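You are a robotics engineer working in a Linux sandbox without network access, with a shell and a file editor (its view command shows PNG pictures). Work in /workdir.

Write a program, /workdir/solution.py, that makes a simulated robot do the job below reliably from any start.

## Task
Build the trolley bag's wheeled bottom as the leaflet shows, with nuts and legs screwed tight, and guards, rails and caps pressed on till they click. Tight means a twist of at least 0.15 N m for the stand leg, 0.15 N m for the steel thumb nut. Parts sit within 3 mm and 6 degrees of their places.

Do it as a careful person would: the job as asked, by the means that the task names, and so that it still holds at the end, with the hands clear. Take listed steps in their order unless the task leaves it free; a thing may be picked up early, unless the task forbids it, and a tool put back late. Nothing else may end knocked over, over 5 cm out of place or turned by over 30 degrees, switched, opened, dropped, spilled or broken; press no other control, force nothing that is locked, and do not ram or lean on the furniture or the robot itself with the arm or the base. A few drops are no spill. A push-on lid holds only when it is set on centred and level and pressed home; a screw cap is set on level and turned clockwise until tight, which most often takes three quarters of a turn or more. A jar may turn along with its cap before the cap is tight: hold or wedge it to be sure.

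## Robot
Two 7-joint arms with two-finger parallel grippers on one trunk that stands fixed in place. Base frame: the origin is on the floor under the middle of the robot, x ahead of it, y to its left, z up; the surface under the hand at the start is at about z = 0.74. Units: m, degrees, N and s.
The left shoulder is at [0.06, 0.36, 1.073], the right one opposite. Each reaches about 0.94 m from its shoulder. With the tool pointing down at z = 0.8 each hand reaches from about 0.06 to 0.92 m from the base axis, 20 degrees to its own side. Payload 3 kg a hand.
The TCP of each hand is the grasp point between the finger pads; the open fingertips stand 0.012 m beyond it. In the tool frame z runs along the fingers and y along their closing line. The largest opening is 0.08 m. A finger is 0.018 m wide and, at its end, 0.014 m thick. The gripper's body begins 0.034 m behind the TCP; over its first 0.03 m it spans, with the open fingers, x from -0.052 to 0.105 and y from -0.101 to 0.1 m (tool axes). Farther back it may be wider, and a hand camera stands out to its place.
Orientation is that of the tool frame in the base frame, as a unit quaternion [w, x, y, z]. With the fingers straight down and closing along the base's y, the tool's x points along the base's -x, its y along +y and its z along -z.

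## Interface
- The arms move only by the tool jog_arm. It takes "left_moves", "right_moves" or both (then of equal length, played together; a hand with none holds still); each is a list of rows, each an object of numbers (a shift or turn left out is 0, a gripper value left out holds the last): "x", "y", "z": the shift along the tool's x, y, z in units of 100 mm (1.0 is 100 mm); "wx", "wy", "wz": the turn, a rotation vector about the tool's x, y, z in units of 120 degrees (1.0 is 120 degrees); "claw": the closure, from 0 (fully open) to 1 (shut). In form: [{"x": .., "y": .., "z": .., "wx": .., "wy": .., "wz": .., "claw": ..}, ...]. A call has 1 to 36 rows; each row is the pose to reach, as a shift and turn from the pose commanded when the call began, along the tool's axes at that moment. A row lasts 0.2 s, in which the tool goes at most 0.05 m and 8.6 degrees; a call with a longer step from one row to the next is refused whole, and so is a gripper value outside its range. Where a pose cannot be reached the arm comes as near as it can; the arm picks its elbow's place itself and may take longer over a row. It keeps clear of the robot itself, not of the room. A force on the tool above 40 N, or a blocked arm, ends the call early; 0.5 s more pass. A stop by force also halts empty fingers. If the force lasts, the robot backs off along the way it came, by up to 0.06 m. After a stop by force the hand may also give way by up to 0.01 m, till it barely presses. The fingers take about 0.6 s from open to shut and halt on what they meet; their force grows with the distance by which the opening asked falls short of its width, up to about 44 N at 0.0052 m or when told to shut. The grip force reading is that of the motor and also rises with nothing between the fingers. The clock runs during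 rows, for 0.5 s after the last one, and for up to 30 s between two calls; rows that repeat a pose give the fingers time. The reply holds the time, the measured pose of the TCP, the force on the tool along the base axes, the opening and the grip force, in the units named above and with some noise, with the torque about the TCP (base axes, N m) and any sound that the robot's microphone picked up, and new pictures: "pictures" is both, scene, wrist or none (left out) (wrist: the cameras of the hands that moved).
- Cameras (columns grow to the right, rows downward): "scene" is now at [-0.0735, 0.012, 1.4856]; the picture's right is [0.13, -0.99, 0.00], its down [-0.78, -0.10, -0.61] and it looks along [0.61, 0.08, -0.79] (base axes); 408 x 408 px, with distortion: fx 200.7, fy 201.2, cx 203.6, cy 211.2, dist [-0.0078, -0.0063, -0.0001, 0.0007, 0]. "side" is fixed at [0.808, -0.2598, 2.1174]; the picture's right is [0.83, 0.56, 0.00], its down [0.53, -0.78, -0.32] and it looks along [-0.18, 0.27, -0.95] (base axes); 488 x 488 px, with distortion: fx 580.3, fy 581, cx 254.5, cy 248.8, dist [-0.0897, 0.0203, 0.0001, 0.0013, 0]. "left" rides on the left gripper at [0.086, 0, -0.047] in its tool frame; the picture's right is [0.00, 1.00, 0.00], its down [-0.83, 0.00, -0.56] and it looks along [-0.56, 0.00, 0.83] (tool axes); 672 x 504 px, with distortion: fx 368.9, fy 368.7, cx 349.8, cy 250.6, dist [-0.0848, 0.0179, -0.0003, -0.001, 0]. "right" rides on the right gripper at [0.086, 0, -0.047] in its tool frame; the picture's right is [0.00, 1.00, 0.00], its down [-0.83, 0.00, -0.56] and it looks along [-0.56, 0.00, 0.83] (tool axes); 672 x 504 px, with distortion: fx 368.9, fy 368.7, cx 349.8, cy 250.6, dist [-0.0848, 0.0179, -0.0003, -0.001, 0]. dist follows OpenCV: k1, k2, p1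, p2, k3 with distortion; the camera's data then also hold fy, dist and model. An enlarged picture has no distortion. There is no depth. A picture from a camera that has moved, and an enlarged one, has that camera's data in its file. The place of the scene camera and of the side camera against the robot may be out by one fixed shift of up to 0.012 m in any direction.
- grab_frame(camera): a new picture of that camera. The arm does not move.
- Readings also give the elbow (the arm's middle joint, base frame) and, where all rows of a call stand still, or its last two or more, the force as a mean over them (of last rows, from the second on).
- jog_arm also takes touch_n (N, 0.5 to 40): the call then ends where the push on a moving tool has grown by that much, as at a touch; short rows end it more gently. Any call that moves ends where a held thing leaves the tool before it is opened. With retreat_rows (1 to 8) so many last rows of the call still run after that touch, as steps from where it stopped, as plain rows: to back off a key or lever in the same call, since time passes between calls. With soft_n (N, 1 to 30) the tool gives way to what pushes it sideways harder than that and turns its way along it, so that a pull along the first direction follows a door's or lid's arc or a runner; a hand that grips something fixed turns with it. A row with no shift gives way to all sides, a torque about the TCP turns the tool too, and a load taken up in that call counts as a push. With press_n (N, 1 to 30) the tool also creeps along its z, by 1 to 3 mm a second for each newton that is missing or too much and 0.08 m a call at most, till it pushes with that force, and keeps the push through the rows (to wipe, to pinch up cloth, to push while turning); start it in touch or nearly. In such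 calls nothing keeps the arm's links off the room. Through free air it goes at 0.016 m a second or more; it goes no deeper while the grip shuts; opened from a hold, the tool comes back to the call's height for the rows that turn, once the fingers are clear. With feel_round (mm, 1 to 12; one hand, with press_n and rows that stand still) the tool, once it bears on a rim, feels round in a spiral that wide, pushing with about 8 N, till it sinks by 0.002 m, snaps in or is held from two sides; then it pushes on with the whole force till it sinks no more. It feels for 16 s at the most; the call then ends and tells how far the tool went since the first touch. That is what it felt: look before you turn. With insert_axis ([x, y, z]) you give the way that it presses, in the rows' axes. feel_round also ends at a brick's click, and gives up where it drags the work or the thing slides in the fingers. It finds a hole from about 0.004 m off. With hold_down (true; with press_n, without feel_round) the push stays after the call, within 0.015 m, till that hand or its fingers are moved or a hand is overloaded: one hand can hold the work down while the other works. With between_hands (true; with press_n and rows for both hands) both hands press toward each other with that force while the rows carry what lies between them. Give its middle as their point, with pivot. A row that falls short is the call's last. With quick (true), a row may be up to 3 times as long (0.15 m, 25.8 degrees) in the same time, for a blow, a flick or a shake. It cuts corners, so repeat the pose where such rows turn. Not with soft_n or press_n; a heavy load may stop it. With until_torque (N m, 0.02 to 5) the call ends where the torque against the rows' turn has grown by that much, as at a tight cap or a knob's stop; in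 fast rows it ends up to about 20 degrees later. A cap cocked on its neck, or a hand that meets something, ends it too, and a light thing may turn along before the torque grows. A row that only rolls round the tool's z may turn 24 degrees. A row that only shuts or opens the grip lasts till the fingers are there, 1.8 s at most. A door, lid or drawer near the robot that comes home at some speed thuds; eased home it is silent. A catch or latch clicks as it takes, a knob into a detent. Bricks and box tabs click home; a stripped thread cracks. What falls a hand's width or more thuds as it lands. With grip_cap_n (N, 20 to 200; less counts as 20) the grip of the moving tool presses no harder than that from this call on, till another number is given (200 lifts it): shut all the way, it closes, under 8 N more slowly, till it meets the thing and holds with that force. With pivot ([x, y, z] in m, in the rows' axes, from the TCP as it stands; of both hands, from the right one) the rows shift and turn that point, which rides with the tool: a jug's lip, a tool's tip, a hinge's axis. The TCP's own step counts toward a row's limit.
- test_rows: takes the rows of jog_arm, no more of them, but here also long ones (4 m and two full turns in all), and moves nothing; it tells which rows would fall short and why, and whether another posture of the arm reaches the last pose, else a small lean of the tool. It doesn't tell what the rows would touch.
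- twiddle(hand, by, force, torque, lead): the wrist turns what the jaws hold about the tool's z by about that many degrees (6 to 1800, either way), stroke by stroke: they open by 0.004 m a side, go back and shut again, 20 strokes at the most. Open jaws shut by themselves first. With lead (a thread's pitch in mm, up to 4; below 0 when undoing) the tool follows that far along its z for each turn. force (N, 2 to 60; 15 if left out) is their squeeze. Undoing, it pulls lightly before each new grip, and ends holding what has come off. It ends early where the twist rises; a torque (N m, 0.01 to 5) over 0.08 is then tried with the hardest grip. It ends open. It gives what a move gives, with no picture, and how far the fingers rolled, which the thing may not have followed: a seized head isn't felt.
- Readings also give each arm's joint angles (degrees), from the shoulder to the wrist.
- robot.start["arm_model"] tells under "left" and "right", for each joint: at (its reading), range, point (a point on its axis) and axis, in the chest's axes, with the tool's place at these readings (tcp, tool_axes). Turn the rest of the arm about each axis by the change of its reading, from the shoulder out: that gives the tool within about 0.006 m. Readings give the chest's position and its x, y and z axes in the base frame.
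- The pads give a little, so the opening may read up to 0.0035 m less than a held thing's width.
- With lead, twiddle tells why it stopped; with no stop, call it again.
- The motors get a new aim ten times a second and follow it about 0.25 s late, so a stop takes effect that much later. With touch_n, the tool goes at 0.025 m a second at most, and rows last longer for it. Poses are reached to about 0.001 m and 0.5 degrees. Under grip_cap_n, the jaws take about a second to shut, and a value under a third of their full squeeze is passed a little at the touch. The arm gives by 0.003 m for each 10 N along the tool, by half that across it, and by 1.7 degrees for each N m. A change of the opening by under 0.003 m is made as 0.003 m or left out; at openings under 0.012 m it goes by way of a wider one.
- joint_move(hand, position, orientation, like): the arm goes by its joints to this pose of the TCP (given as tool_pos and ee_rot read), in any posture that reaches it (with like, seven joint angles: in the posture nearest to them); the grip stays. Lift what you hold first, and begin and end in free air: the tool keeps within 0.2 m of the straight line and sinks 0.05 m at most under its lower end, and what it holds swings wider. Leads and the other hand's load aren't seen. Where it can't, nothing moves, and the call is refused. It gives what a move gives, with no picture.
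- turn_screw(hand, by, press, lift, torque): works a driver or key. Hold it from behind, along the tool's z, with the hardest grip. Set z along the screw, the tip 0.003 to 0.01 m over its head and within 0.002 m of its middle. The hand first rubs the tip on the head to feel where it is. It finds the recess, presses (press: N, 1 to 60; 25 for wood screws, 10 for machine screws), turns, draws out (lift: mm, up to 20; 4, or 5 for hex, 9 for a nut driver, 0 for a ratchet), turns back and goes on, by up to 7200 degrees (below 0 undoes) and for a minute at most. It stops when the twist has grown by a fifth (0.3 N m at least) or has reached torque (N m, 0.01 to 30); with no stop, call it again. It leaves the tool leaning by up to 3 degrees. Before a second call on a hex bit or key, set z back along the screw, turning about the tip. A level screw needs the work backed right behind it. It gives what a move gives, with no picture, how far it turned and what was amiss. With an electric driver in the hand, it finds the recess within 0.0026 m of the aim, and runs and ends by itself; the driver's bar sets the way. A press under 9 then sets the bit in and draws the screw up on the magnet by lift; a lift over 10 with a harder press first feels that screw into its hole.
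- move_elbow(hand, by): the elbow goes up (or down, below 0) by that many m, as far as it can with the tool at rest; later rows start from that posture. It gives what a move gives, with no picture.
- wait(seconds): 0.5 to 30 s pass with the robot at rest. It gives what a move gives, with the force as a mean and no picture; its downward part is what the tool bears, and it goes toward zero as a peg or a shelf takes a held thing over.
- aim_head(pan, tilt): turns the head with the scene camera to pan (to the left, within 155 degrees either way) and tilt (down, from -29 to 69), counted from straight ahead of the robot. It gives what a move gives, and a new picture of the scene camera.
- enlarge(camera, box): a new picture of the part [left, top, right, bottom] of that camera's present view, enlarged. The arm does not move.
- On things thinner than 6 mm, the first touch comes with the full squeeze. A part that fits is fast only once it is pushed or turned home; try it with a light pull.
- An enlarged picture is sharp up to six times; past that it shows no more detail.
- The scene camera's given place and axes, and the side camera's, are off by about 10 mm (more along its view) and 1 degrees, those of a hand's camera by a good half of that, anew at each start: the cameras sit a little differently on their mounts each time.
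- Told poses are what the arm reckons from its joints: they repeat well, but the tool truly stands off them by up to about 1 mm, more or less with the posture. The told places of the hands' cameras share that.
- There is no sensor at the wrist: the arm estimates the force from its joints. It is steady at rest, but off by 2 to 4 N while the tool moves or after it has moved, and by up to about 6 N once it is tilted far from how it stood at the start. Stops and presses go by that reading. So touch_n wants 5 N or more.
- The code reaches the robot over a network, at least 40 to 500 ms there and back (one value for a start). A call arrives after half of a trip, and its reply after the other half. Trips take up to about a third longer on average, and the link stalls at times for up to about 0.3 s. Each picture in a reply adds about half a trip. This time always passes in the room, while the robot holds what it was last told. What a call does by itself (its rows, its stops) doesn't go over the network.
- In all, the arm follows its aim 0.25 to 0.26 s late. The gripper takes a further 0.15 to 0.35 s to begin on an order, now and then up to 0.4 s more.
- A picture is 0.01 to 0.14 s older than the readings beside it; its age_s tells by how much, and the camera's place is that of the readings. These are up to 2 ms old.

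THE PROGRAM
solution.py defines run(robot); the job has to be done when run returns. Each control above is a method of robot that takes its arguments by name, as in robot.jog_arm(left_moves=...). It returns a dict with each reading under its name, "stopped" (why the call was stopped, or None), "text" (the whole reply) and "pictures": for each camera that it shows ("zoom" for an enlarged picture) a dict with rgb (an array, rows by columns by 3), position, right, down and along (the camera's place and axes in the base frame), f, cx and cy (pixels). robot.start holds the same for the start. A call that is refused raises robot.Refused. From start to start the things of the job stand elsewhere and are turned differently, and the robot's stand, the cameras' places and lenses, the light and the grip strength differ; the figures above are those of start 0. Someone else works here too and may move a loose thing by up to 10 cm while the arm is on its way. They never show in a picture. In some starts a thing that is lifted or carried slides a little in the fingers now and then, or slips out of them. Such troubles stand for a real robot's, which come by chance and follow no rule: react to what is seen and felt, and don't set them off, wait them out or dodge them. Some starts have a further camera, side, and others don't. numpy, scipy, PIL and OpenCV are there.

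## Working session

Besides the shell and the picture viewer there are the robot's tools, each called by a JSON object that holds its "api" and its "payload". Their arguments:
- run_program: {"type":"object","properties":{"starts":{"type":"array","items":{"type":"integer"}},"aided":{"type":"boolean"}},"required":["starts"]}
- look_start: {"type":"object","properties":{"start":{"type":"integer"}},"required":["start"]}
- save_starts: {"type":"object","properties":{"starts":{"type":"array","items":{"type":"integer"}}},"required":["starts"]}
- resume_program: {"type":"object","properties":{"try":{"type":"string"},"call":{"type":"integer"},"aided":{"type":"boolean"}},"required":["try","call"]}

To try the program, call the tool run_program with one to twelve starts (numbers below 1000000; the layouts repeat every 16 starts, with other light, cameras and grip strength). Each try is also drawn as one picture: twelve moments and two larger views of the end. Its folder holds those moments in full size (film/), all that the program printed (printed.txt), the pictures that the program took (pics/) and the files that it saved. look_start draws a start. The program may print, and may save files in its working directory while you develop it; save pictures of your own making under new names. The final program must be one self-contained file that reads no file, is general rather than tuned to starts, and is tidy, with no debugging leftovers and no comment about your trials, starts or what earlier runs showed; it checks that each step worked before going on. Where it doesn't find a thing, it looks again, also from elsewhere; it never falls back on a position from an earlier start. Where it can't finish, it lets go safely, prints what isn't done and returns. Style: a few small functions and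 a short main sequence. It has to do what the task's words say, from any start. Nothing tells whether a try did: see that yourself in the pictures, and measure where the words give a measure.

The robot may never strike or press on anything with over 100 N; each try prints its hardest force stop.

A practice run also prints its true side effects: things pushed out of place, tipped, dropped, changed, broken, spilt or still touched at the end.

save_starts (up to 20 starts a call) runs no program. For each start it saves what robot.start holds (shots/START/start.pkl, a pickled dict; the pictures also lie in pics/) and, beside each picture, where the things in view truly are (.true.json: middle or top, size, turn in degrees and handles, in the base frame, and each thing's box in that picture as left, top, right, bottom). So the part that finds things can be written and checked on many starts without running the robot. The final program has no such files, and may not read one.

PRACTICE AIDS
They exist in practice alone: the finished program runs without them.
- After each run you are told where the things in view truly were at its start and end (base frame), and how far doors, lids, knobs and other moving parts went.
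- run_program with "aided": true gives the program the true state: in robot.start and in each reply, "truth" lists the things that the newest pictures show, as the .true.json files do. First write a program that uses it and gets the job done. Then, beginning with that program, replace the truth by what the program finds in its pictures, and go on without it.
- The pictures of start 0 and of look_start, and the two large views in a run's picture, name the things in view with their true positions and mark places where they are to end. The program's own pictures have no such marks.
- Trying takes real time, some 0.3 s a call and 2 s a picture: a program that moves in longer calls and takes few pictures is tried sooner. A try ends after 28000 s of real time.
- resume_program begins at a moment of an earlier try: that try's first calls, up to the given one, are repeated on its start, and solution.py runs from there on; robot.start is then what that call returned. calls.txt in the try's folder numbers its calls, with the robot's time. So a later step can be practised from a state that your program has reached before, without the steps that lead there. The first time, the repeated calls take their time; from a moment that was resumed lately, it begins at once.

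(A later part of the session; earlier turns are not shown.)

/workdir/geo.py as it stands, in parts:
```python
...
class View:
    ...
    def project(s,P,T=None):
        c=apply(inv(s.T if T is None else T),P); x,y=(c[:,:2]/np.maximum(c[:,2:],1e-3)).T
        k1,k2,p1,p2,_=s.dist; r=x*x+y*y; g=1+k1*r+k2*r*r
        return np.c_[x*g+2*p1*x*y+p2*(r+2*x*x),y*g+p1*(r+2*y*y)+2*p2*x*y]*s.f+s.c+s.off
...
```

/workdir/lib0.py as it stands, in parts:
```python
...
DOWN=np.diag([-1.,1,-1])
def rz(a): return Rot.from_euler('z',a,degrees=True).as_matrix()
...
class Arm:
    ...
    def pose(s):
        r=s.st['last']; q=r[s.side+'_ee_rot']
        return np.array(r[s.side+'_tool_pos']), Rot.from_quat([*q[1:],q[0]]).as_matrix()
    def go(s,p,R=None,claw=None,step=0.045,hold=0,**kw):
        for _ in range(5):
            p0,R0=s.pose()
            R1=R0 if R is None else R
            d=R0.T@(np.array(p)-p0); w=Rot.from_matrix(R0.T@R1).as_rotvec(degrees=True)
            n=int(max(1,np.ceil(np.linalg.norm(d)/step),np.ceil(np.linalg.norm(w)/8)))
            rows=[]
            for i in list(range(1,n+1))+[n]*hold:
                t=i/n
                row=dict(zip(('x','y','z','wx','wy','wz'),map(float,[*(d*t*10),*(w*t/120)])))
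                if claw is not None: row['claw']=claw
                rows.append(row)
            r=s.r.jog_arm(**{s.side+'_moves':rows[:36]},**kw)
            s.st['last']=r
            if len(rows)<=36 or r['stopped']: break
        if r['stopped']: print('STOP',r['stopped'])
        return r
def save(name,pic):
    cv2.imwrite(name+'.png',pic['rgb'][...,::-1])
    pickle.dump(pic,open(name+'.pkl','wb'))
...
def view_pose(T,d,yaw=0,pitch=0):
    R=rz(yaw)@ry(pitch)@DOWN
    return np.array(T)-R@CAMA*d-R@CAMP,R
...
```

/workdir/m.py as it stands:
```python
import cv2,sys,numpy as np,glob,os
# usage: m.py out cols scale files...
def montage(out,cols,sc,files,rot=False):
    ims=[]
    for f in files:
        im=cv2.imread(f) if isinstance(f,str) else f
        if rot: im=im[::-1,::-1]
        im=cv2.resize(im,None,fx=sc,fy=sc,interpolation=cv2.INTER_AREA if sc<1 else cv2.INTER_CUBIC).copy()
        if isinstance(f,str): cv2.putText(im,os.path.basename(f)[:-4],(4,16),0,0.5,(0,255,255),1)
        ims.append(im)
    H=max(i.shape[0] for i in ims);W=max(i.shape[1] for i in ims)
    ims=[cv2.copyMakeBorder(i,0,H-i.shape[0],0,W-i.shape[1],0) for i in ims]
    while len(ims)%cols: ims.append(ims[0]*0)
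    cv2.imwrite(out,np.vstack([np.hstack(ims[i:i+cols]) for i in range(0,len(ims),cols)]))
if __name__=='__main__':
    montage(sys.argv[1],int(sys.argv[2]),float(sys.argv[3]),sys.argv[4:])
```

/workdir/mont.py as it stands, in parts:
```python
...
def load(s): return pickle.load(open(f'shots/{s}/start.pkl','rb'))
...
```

View /workdir/v/a.png

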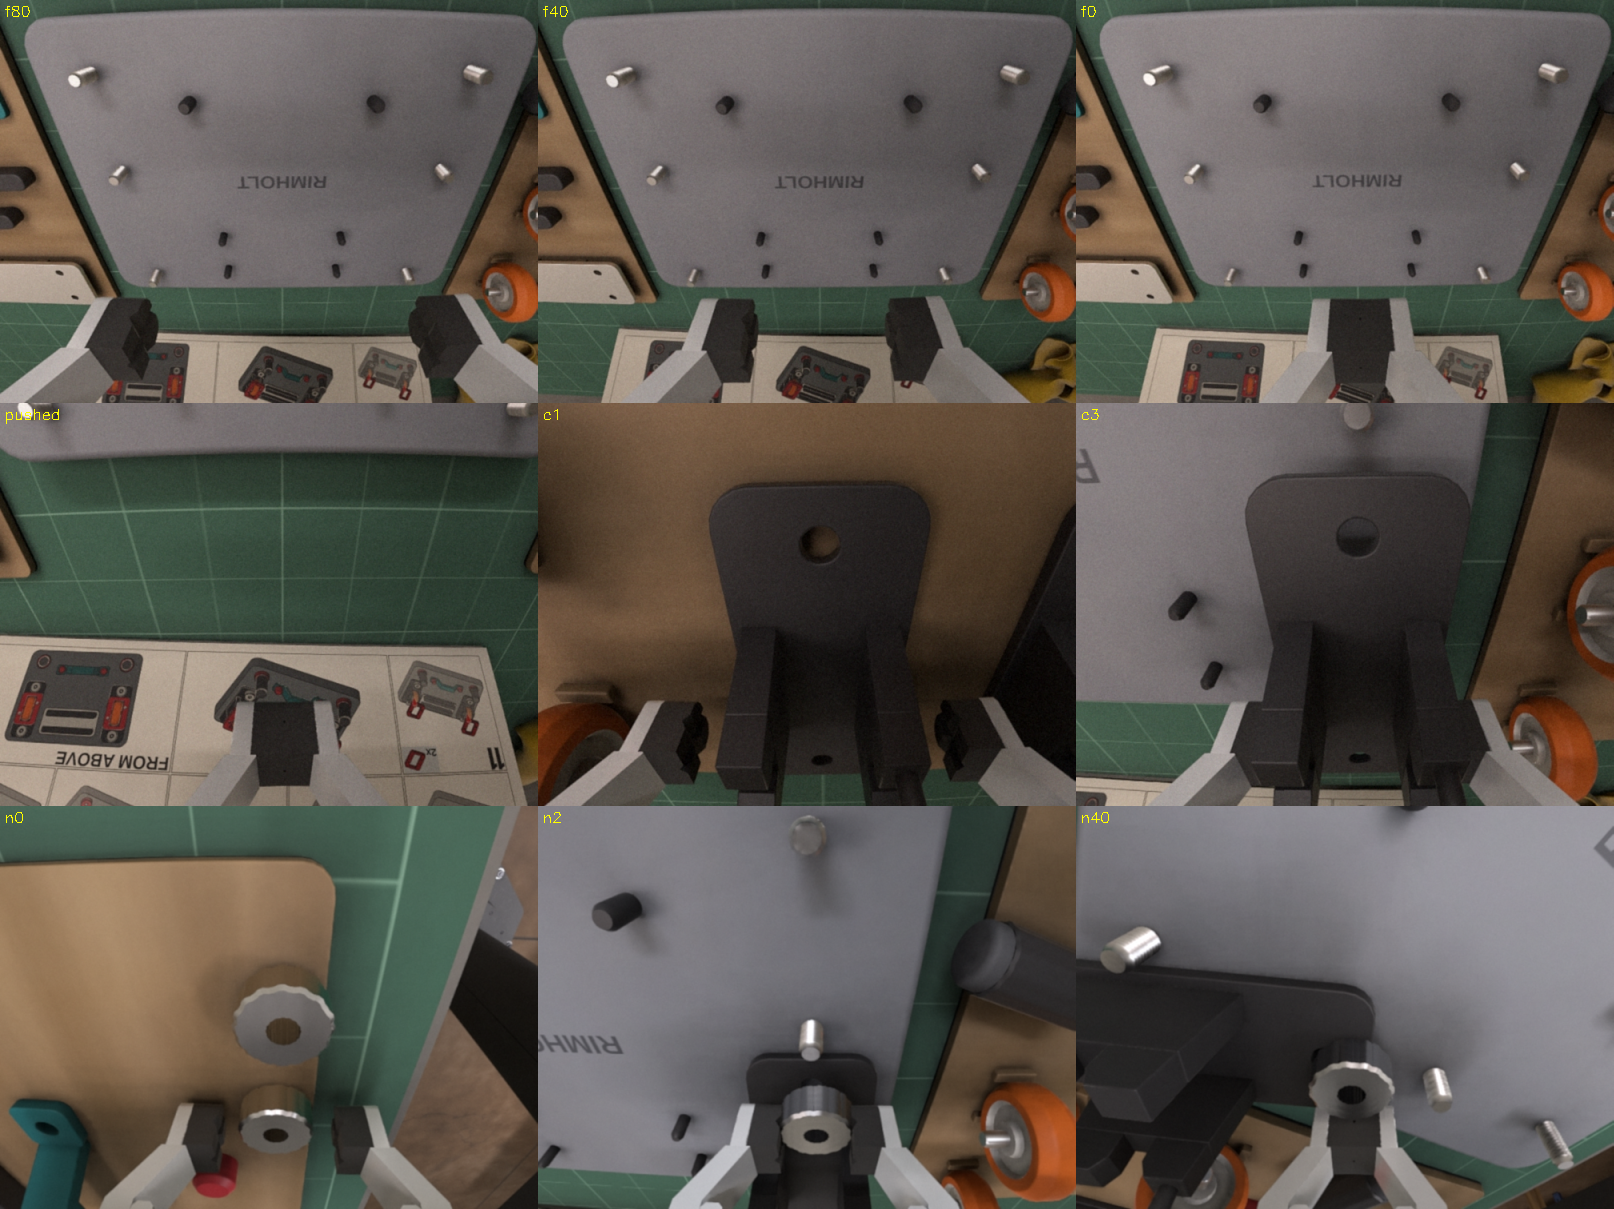

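```bash
cd /workdir
cat > exp_head.py <<'E'
def run(robot):
    st={'last':robot.start}
    L=Arm(robot,'left',st); R=Arm(robot,'right',st)
    def rep(A,tag,r=None):
        r=r or st['last']; st['last']=r; s=A.side
        extra=[l[:150] for l in r['text'].split('\n') if not l.startswith(('left','right','chest','head','time'))]
        print(tag,r['time_s'],r[s+'_tool_pos'],'yaw',round(float(np.degrees(np.arctan2(-A.pose()[1][1,0],-A.pose()[1][0,0]))),1),r[s+'_contact_force'],r[s+'_wrist_torque'][2],r[s+'_grip_width'],extra)
    def shot(A,n):
        p=robot.grab_frame(camera=A.side)['pictures'][A.side]; p['tool']=A.pose(); p['w']=st['last'][A.side+'_grip_width']; save(n,p)
    def to(A,p,Q=DOWN,**k): A.go(p,Q,**k); return A.go(p,Q)
    def jog(A,rows,**k):
        st['last']=robot.jog_arm(**{A.side+'_moves':rows},**k); return st['last']
    BL=np.array([0.5779,0.1198,0.7672]); BR=np.array([0.5763,0.1224,0.7662])
E
sed -i "s/if r\['stopped'\]: print('STOP',r\['stopped'\])/pass/" lib0.py
cat lib0.py exp_head.py > solution.py; cat >> solution.py <<'E'
    R.go([0.45,-0.3,1.0],DOWN)
    to(L,[0.665,0.42,0.88],claw=0.1)
    to(L,[0.665,0.42,0.776]); jog(L,[{'claw':1}]); rep(L,'grip cradle')
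    to(L,[0.665,0.42,0.86])
    C=BL+[0.037,0.108,0]
    to(L,[*C[:2],0.86]); to(L,C+[0,0,0.028+0.022]); shot(L,'c3')
    L.go(C+[0,0,0.022],touch_n=8); rep(L,'set cradle'); shot(L,'c4')
    jog(L,[{'claw':0.2}]); to(L,[*C[:2],0.88]); shot(L,'c5')
    L.go([0.45,0.45,1.0],DOWN)
    N=np.array([0.425,-0.2005,0.748])
    to(R,N+[0,0,0.1],rz(90)@DOWN,claw=0.5); to(R,N+[0,0,0.0145],rz(90)@DOWN); jog(R,[{'claw':1}]); rep(R,'grip nut')
    to(R,N+[0,0,0.12],rz(90)@DOWN)
    S=BR+[-0.013,0.108,0]; Q=rz(35)@DOWN
    to(R,[*S[:2],0.87],Q); to(R,S+[0,0,0.0145+0.02],Q); shot(R,'n2')
    R.go(S+[0,0,0.016],Q,touch_n=6); rep(R,'set nut'); shot(R,'n3')
    jog(R,[{}]*5,press_n=8); rep(R,'press')
    for i in range(22):
        r=jog(R,[{'wz':a/120} for a in (17.5,35,52.5,70)],press_n=5,until_torque=0.25); rep(R,f'turn{i}')
        if r['stopped']: break
        p=R.pose()[0]
        jog(R,[{'claw':0.6}]); R.go(p,Q); jog(R,[{'claw':1}])
    shot(R,'n4')
E
```

```text
(no output)
```

{"api": "run_program", "payload": {"starts": [0]}}

```text
start 0: the program ran to its end; ended at 61 s after 49 calls; force stops 0; side effects: trolley shell is still touched; picture: runs/007_start0/film.png
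truly, at the start (base frame, m): wheel cradle middle [0.665, 0.508, 0.772], turned -90.0 degrees; trolley wheel middle [0.69, 0.332, 0.776], turned 11.0 degrees; red leg collar middle [0.439, 0.572, 0.744], turned -5.0 degrees; wheel cradle middle [0.665, 0.42, 0.772], turned -90.0 degrees; trolley wheel middle [0.6, 0.332, 0.776], turned 11.0 degrees; red leg collar middle [0.415, 0.386, 0.752], turned -107.0 degrees; kick plate middle [0.695, -0.135, 0.758], turned -90.0 degrees; teal grab handle middle [0.519, -0.135, 0.762], turned -90.0 degrees; steel thumb nut middle [0.712, -0.265, 0.754], turned -11.0 degrees; steel thumb nut middle [0.426, -0.203, 0.754], turned -157.0 degrees; steel thumb nut middle [0.508, -0.315, 0.746], turned -44.0 degrees; steel thumb nut middle [0.424, -0.248, 0.754], turned -40.0 degrees; red wheel guard middle [0.532, 0.508, 0.752], turned -90.0 degrees; red wheel guard middle [0.532, 0.42, 0.752], turned -90.0 degrees; stand leg middle [0.521, 0.306, 0.762], turned -109.0 degrees; stand leg middle [0.447, 0.332, 0.774], turned 90.0 degrees
truly, at the end (base frame, m): wheel cradle middle [0.665, 0.508, 0.772], turned -90.0 degrees; trolley wheel middle [0.69, 0.332, 0.776], turned 10.0 degrees; red leg collar middle [0.439, 0.572, 0.744], turned -5.0 degrees; wheel cradle middle [0.624, 0.225, 0.792], turned -94.0 degrees; trolley wheel middle [0.6, 0.332, 0.776], turned 10.0 degrees; red leg collar middle [0.415, 0.386, 0.752], turned -107.0 degrees; kick plate middle [0.695, -0.135, 0.758], turned -90.0 degrees; teal grab handle middle [0.519, -0.135, 0.762], turned -90.0 degrees; steel thumb nut middle [0.712, -0.265, 0.754], turned -11.0 degrees; steel thumb nut middle [0.588, 0.234, 0.779], turned -39.0 degrees; steel thumb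 nut middle [0.508, -0.315, 0.746], turned -44.0 degrees; steel thumb nut middle [0.424, -0.248, 0.754], turned -40.0 degrees; red wheel guard middle [0.532, 0.508, 0.752], turned -90.0 degrees; red wheel guard middle [0.532, 0.42, 0.752], turned -90.0 degrees; stand leg middle [0.518, 0.307, 0.761], turned 171.0 degrees; stand leg middle [0.447, 0.332, 0.774], turned 90.0 degrees
grip cradle 8.3 [0.6646, 0.4203, 0.775] yaw -0.0 [1.2, 1.1, 0.1] 0.04 0.0445 []
set cradle 16.2 [0.6141, 0.2279, 0.7951] yaw 0.2 [-1.7, 2.4, 0.3] -0.02 0.0445 ["stopped in row 1 (left hand): the force on the tool changed by as much as was asked; the commanded pose now lies on the row's line, as far along as th"]
grip nut 28.0 [0.4252, -0.2006, 0.7624] yaw 90.2 [-0.4, 1.1, 1.6] -0.2 0.0238 []
set nut 36.8 [0.5635, 0.2306, 0.7967] yaw 34.9 [0.0, -0.4, 0.5] 0.01 0.0238 ["stopped in row 1 (right hand): the force on the tool changed by as much as was asked; the commanded pose now lies on the row's line, as far along as t"]
press 38.5 [0.5638, 0.2309, 0.7967] yaw 34.9 [-1.7, -2.5, 7.2] 0.0 0.0238 []
turn0 39.9 [0.5645, 0.2307, 0.7966] yaw -35.3 [0.5, -0.6, 5.5] -0.09 0.0238 []
turn1 46.2 [0.5637, 0.2315, 0.7887] yaw -35.3 [-0.3, 0.6, 3.6] 0.08 0.0238 []
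turn2 53.9 [0.5639, 0.2313, 0.786] yaw -34.9 [1.3, -0.7, 4.8] -0.12 0.0262 []
turn3 60.5 [0.5637, 0.231, 0.7858] yaw -17.2 [2.2, 0.8, 0.9] 0.07 0.0071 ['stopped in row 4 (right hand): the torque grew by the amount asked; the commanded pose is now the measured one']
```

```bash
cd /workdir/runs/007_start0; python3 ../../m.py ../../v/a.png 3 0.8 c3.png c4.png c5.png n2.png n3.png n4.png; sed -n 28,50p calls.txt | tr '\n' ';'
```

```text
28 32.9 s jog_arm;29 33.6 s jog_arm;30 34.8 s jog_arm;31 35.5 s jog_arm;32 35.6 s grab_frame;33 36.8 s jog_arm;34 36.9 s grab_frame;35 38.5 s jog_arm;36 39.9 s jog_arm;37 41.3 s jog_arm;38 43.6 s jog_arm;39 44.8 s jog_arm;40 46.2 s jog_arm;41 48.3 s jog_arm;42 50.7 s jog_arm;43 51.9 s jog_arm;44 53.9 s jog_arm;45 55.5 s jog_arm;46 57.9 s jog_arm;47 59.0 s jog_arm;48 60.5 s jog_arm;49 60.6 s grab_frame;
```

View /workdir/v/a.png

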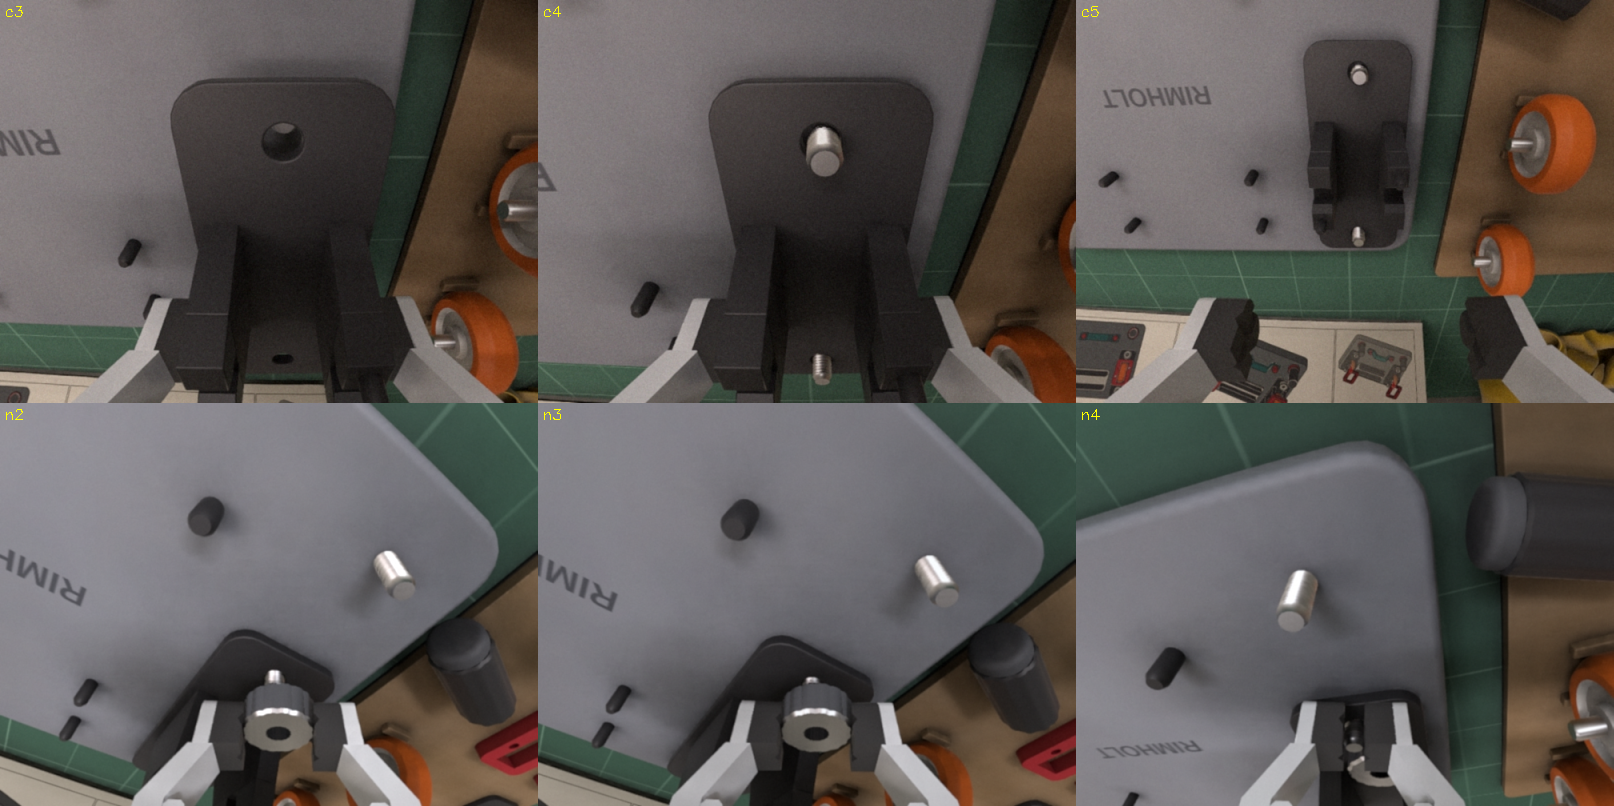

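```bash
cd /workdir
cat > col.py <<'E'
from geo import *
import pickle,json
def chroma(rgb): 
    l=np.log(rgb.astype(float)+6); return np.stack([l[...,0]-l[...,1],l[...,2]-l[...,1],l.mean(-1)],-1)
S={}
for s in range(16):
    th=json.load(open(f'shots/{s}/pics/000_scene.true.json'))['things']
    t=[x for x in th if x['name']=='kick plate'][0]['centre']; B=np.array([t[0]-.118,t[1]+.256,0])
    for n in ('L0','L1','R0','R1'):
        v=View(pickle.load(open(f'data/s{s}_{n}.pkl','rb'))); c=chroma(cv2.GaussianBlur(v.rgb,(0,0),1))
        m=(c[...,0]<-0.2)&(c[...,1]<0.1); mat=np.median(c[m],0)
        def at(P,k):
            u=v.project(np.array([P])).round().astype(int)[0]
            if 5<u[0]<667 and 5<u[1]<360: S.setdefault(k,[]).append(c[u[1],u[0]]-mat)
        S.setdefault('mat',[]).append(mat)
        sg=1 if n[0]=='L' else -1
        at(B+[0.01,sg*0.125,.766],'base'); at(B+[0.06,0.24 if sg>0 else -0.36,.748],'board')
        for x in th:
            p=np.array(x['centre']); p[2]=x['foot_top_z'][1]; k=x['name']
            if 'collar' in k or 'nut' in k: p[0]+=0.010 if 'collar' in k else 0.008
            if 'cradle' in k: p[2]=0.752
            if 'guard' in k: p[:2]+=0.019*np.array([np.cos(np.radians(x['yaw'])),np.sin(np.radians(x['yaw']))])
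            at(p,k)
for k,a in S.items(): print(k.ljust(18),len(a),*np.percentile(a,[10,50,90],axis=0).T.round(2))
E
python3 col.py
cat lib0.py exp_head.py > solution.py; cat >> solution.py <<'E'
    to(L,[0.5,0.15,0.95],rz(0)@DOWN)
    for i,(d,yaw) in enumerate(((0.42,90),)):
        p,Q=view_pose([0.48,0.15,1.02],d,yaw,-56); to(R,p,Q); shot(R,'h0'); rep(R,'a')
    to(L,[0.5,0.15,0.95],rz(-90)@DOWN,claw=0.5); shot(R,'h1')
    to(L,[0.5,0.15,0.95],rz(90)@DOWN); shot(R,'h2')
    r=robot.test_rows(left_moves=[{'x':-2},{'x':-6},{'wz':2}]); print(r)
    pickle.dump(st['last']['left_joint angles'],open('j.pkl','wb'))
E
```

```text
mat                64 [-0.41 -0.36 -0.32] [-0.18 -0.14 -0.09] [4.13 4.42 4.61]
base               64 [0.31 0.33 0.34] [0.18 0.2  0.22] [0.28 0.52 0.69]
red leg collar     34 [1.09 1.24 1.48] [0.2  0.23 0.29] [-0.14  0.18  0.34]
red wheel guard    64 [0.82 1.23 1.42] [0.07 0.22 0.28] [-0.08  0.18  0.44]
stand leg          44 [0.34 0.36 0.38] [0.15 0.17 0.19] [-0.22  0.06  0.25]
board              32 [0.49 0.51 0.52] [-0.08 -0.06 -0.04] [0.36 0.42 0.52]
wheel cradle       32 [0.34 0.36 0.4 ] [0.13 0.17 0.18] [-1.18 -0.56 -0.29]
trolley wheel      32 [0.83 0.95 0.99] [-0.56 -0.42 -0.31] [0.35 0.49 0.6 ]
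teal grab handle   32 [-0.34 -0.25 -0.17] [0.18 0.2  0.22] [-0.04  0.15  0.39]
steel thumb nut    90 [0.16 0.37 0.47] [-0.01  0.11  0.15] [-0.    0.75  1.05]
kick plate         16 [0.35 0.36 0.37] [0.13 0.14 0.15] [0.58 0.75 1.04]
```

{"api": "run_program", "payload": {"starts": [0]}}

```text
start 0: the program ran to its end; ended at 18 s after 12 calls; force stops 0; side effects: none; picture: runs/008_start0/film.png
truly, at the start (base frame, m): wheel cradle middle [0.665, 0.508, 0.772], turned -90.0 degrees; trolley wheel middle [0.69, 0.332, 0.776], turned 11.0 degrees; red leg collar middle [0.439, 0.572, 0.744], turned -5.0 degrees; wheel cradle middle [0.665, 0.42, 0.772], turned -90.0 degrees; trolley wheel middle [0.6, 0.332, 0.776], turned 11.0 degrees; red leg collar middle [0.415, 0.386, 0.752], turned -107.0 degrees; kick plate middle [0.695, -0.135, 0.758], turned -90.0 degrees; teal grab handle middle [0.519, -0.135, 0.762], turned -90.0 degrees; steel thumb nut middle [0.712, -0.265, 0.754], turned -11.0 degrees; steel thumb nut middle [0.426, -0.203, 0.754], turned -157.0 degrees; steel thumb nut middle [0.508, -0.315, 0.746], turned -44.0 degrees; steel thumb nut middle [0.424, -0.248, 0.754], turned -40.0 degrees; red wheel guard middle [0.532, 0.508, 0.752], turned -90.0 degrees; red wheel guard middle [0.532, 0.42, 0.752], turned -90.0 degrees; stand leg middle [0.521, 0.306, 0.762], turned -109.0 degrees; stand leg middle [0.447, 0.332, 0.774], turned 90.0 degrees
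truly, at the end (base frame, m): wheel cradle middle [0.665, 0.508, 0.772], turned -90.0 degrees; trolley wheel middle [0.69, 0.332, 0.776], turned 11.0 degrees; red leg collar middle [0.439, 0.572, 0.744], turned -5.0 degrees; wheel cradle middle [0.665, 0.42, 0.772], turned -90.0 degrees; trolley wheel middle [0.6, 0.332, 0.776], turned 11.0 degrees; red leg collar middle [0.415, 0.386, 0.752], turned -107.0 degrees; kick plate middle [0.695, -0.135, 0.758], turned -90.0 degrees; teal grab handle middle [0.519, -0.135, 0.762], turned -90.0 degrees; steel thumb nut middle [0.712, -0.265, 0.754], turned -11.0 degrees; steel thumb nut middle [0.426, -0.203, 0.754], turned -157.0 degrees; steel thumb nut middle [0.508, -0.315, 0.746], turned -44.0 degrees; steel thumb nut middle [0.424, -0.248, 0.754], turned -40.0 degrees; red wheel guard middle [0.532, 0.508, 0.752], turned -90.0 degrees; red wheel guard middle [0.532, 0.42, 0.752], turned -90.0 degrees; stand leg middle [0.521, 0.306, 0.762], turned -109.0 degrees; stand leg middle [0.447, 0.332, 0.774], turned 90.0 degrees
a 8.2 [0.4808, -0.183, 1.0624] yaw 89.6 [0.0, 1.0, -0.6] -0.24 0.0799 []
{'stopped': None, 'text': 'every row is in reach', 'every row is in reach': '', 'pictures': {}}
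```

```bash
cd /workdir && ls && cat lib0.py && cat exp_head.py
```

```text
cal0.py
cal1.pkl
cal1.py
cal2.pkl
cal2.py
cal2b.pkl
cal3.py
col.py
data
exp_head.py
geo.py
lib0.py
m.py
mont.py
ortho.py
pfit.py
pics
runs
shots
solution.py
start0
v
import numpy as np, cv2, pickle
from scipy.spatial.transform import Rotation as Rot
DOWN=np.diag([-1.,1,-1])
def rz(a): return Rot.from_euler('z',a,degrees=True).as_matrix()
def ry(a): return Rot.from_euler('y',a,degrees=True).as_matrix()
def rx(a): return Rot.from_euler('x',a,degrees=True).as_matrix()
class Arm:
    def __init__(s,robot,side,st):
        s.r=robot; s.side=side; s.st=st
    def pose(s):
        r=s.st['last']; q=r[s.side+'_ee_rot']
        return np.array(r[s.side+'_tool_pos']), Rot.from_quat([*q[1:],q[0]]).as_matrix()
    def go(s,p,R=None,claw=None,step=0.045,hold=0,**kw):
        for _ in range(5):
            p0,R0=s.pose()
            R1=R0 if R is None else R
            d=R0.T@(np.array(p)-p0); w=Rot.from_matrix(R0.T@R1).as_rotvec(degrees=True)
            n=int(max(1,np.ceil(np.linalg.norm(d)/step),np.ceil(np.linalg.norm(w)/8)))
            rows=[]
            for i in list(range(1,n+1))+[n]*hold:
                t=i/n
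                row=dict(zip(('x','y','z','wx','wy','wz'),map(float,[*(d*t*10),*(w*t/120)])))
                if claw is not None: row['claw']=claw
                rows.append(row)
            r=s.r.jog_arm(**{s.side+'_moves':rows[:36]},**kw)
            s.st['last']=r
            if len(rows)<=36 or r['stopped']: break
        pass
        return r
def save(name,pic):
    cv2.imwrite(name+'.png',pic['rgb'][...,::-1])
    pickle.dump(pic,open(name+'.pkl','wb'))
CAMP=np.array([0.086,0,-0.047]); CAMA=np.array([-0.5625,0,0.8268])
def view_pose(T,d,yaw=0,pitch=0):
    R=rz(yaw)@ry(pitch)@DOWN
    return np.array(T)-R@CAMA*d-R@CAMP,R
def zoom_box(pic,T,half):
    v=np.array(T)-pic['position']; z=v@pic['along']
    u=pic['cx']+pic['f']*(v@pic['right'])/z; w=pic['cy']+pic['f']*(v@pic['down'])/z
    h=half*pic['f']/z
    return [max(0,int(u-h*4/3)),max(0,int(w-h)),min(672,int(u+h*4/3)),min(504,int(w+h))]
def run(robot):
    st={'last':robot.start}
    L=Arm(robot,'left',st); R=Arm(robot,'right',st)
    def rep(A,tag,r=None):
        r=r or st['last']; st['last']=r; s=A.side
        extra=[l[:150] for l in r['text'].split('\n') if not l.startswith(('left','right','chest','head','time'))]
        print(tag,r['time_s'],r[s+'_tool_pos'],'yaw',round(float(np.degrees(np.arctan2(-A.pose()[1][1,0],-A.pose()[1][0,0]))),1),r[s+'_contact_force'],r[s+'_wrist_torque'][2],r[s+'_grip_width'],extra)
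    def shot(A,n):
        p=robot.grab_frame(camera=A.side)['pictures'][A.side]; p['tool']=A.pose(); p['w']=st['last'][A.side+'_grip_width']; save(n,p)
    def to(A,p,Q=DOWN,**k): A.go(p,Q,**k); return A.go(p,Q)
    def jog(A,rows,**k):
        st['last']=robot.jog_arm(**{A.side+'_moves':rows},**k); return st['last']
    BL=np.array([0.5779,0.1198,0.7672]); BR=np.array([0.5763,0.1224,0.7662])
```

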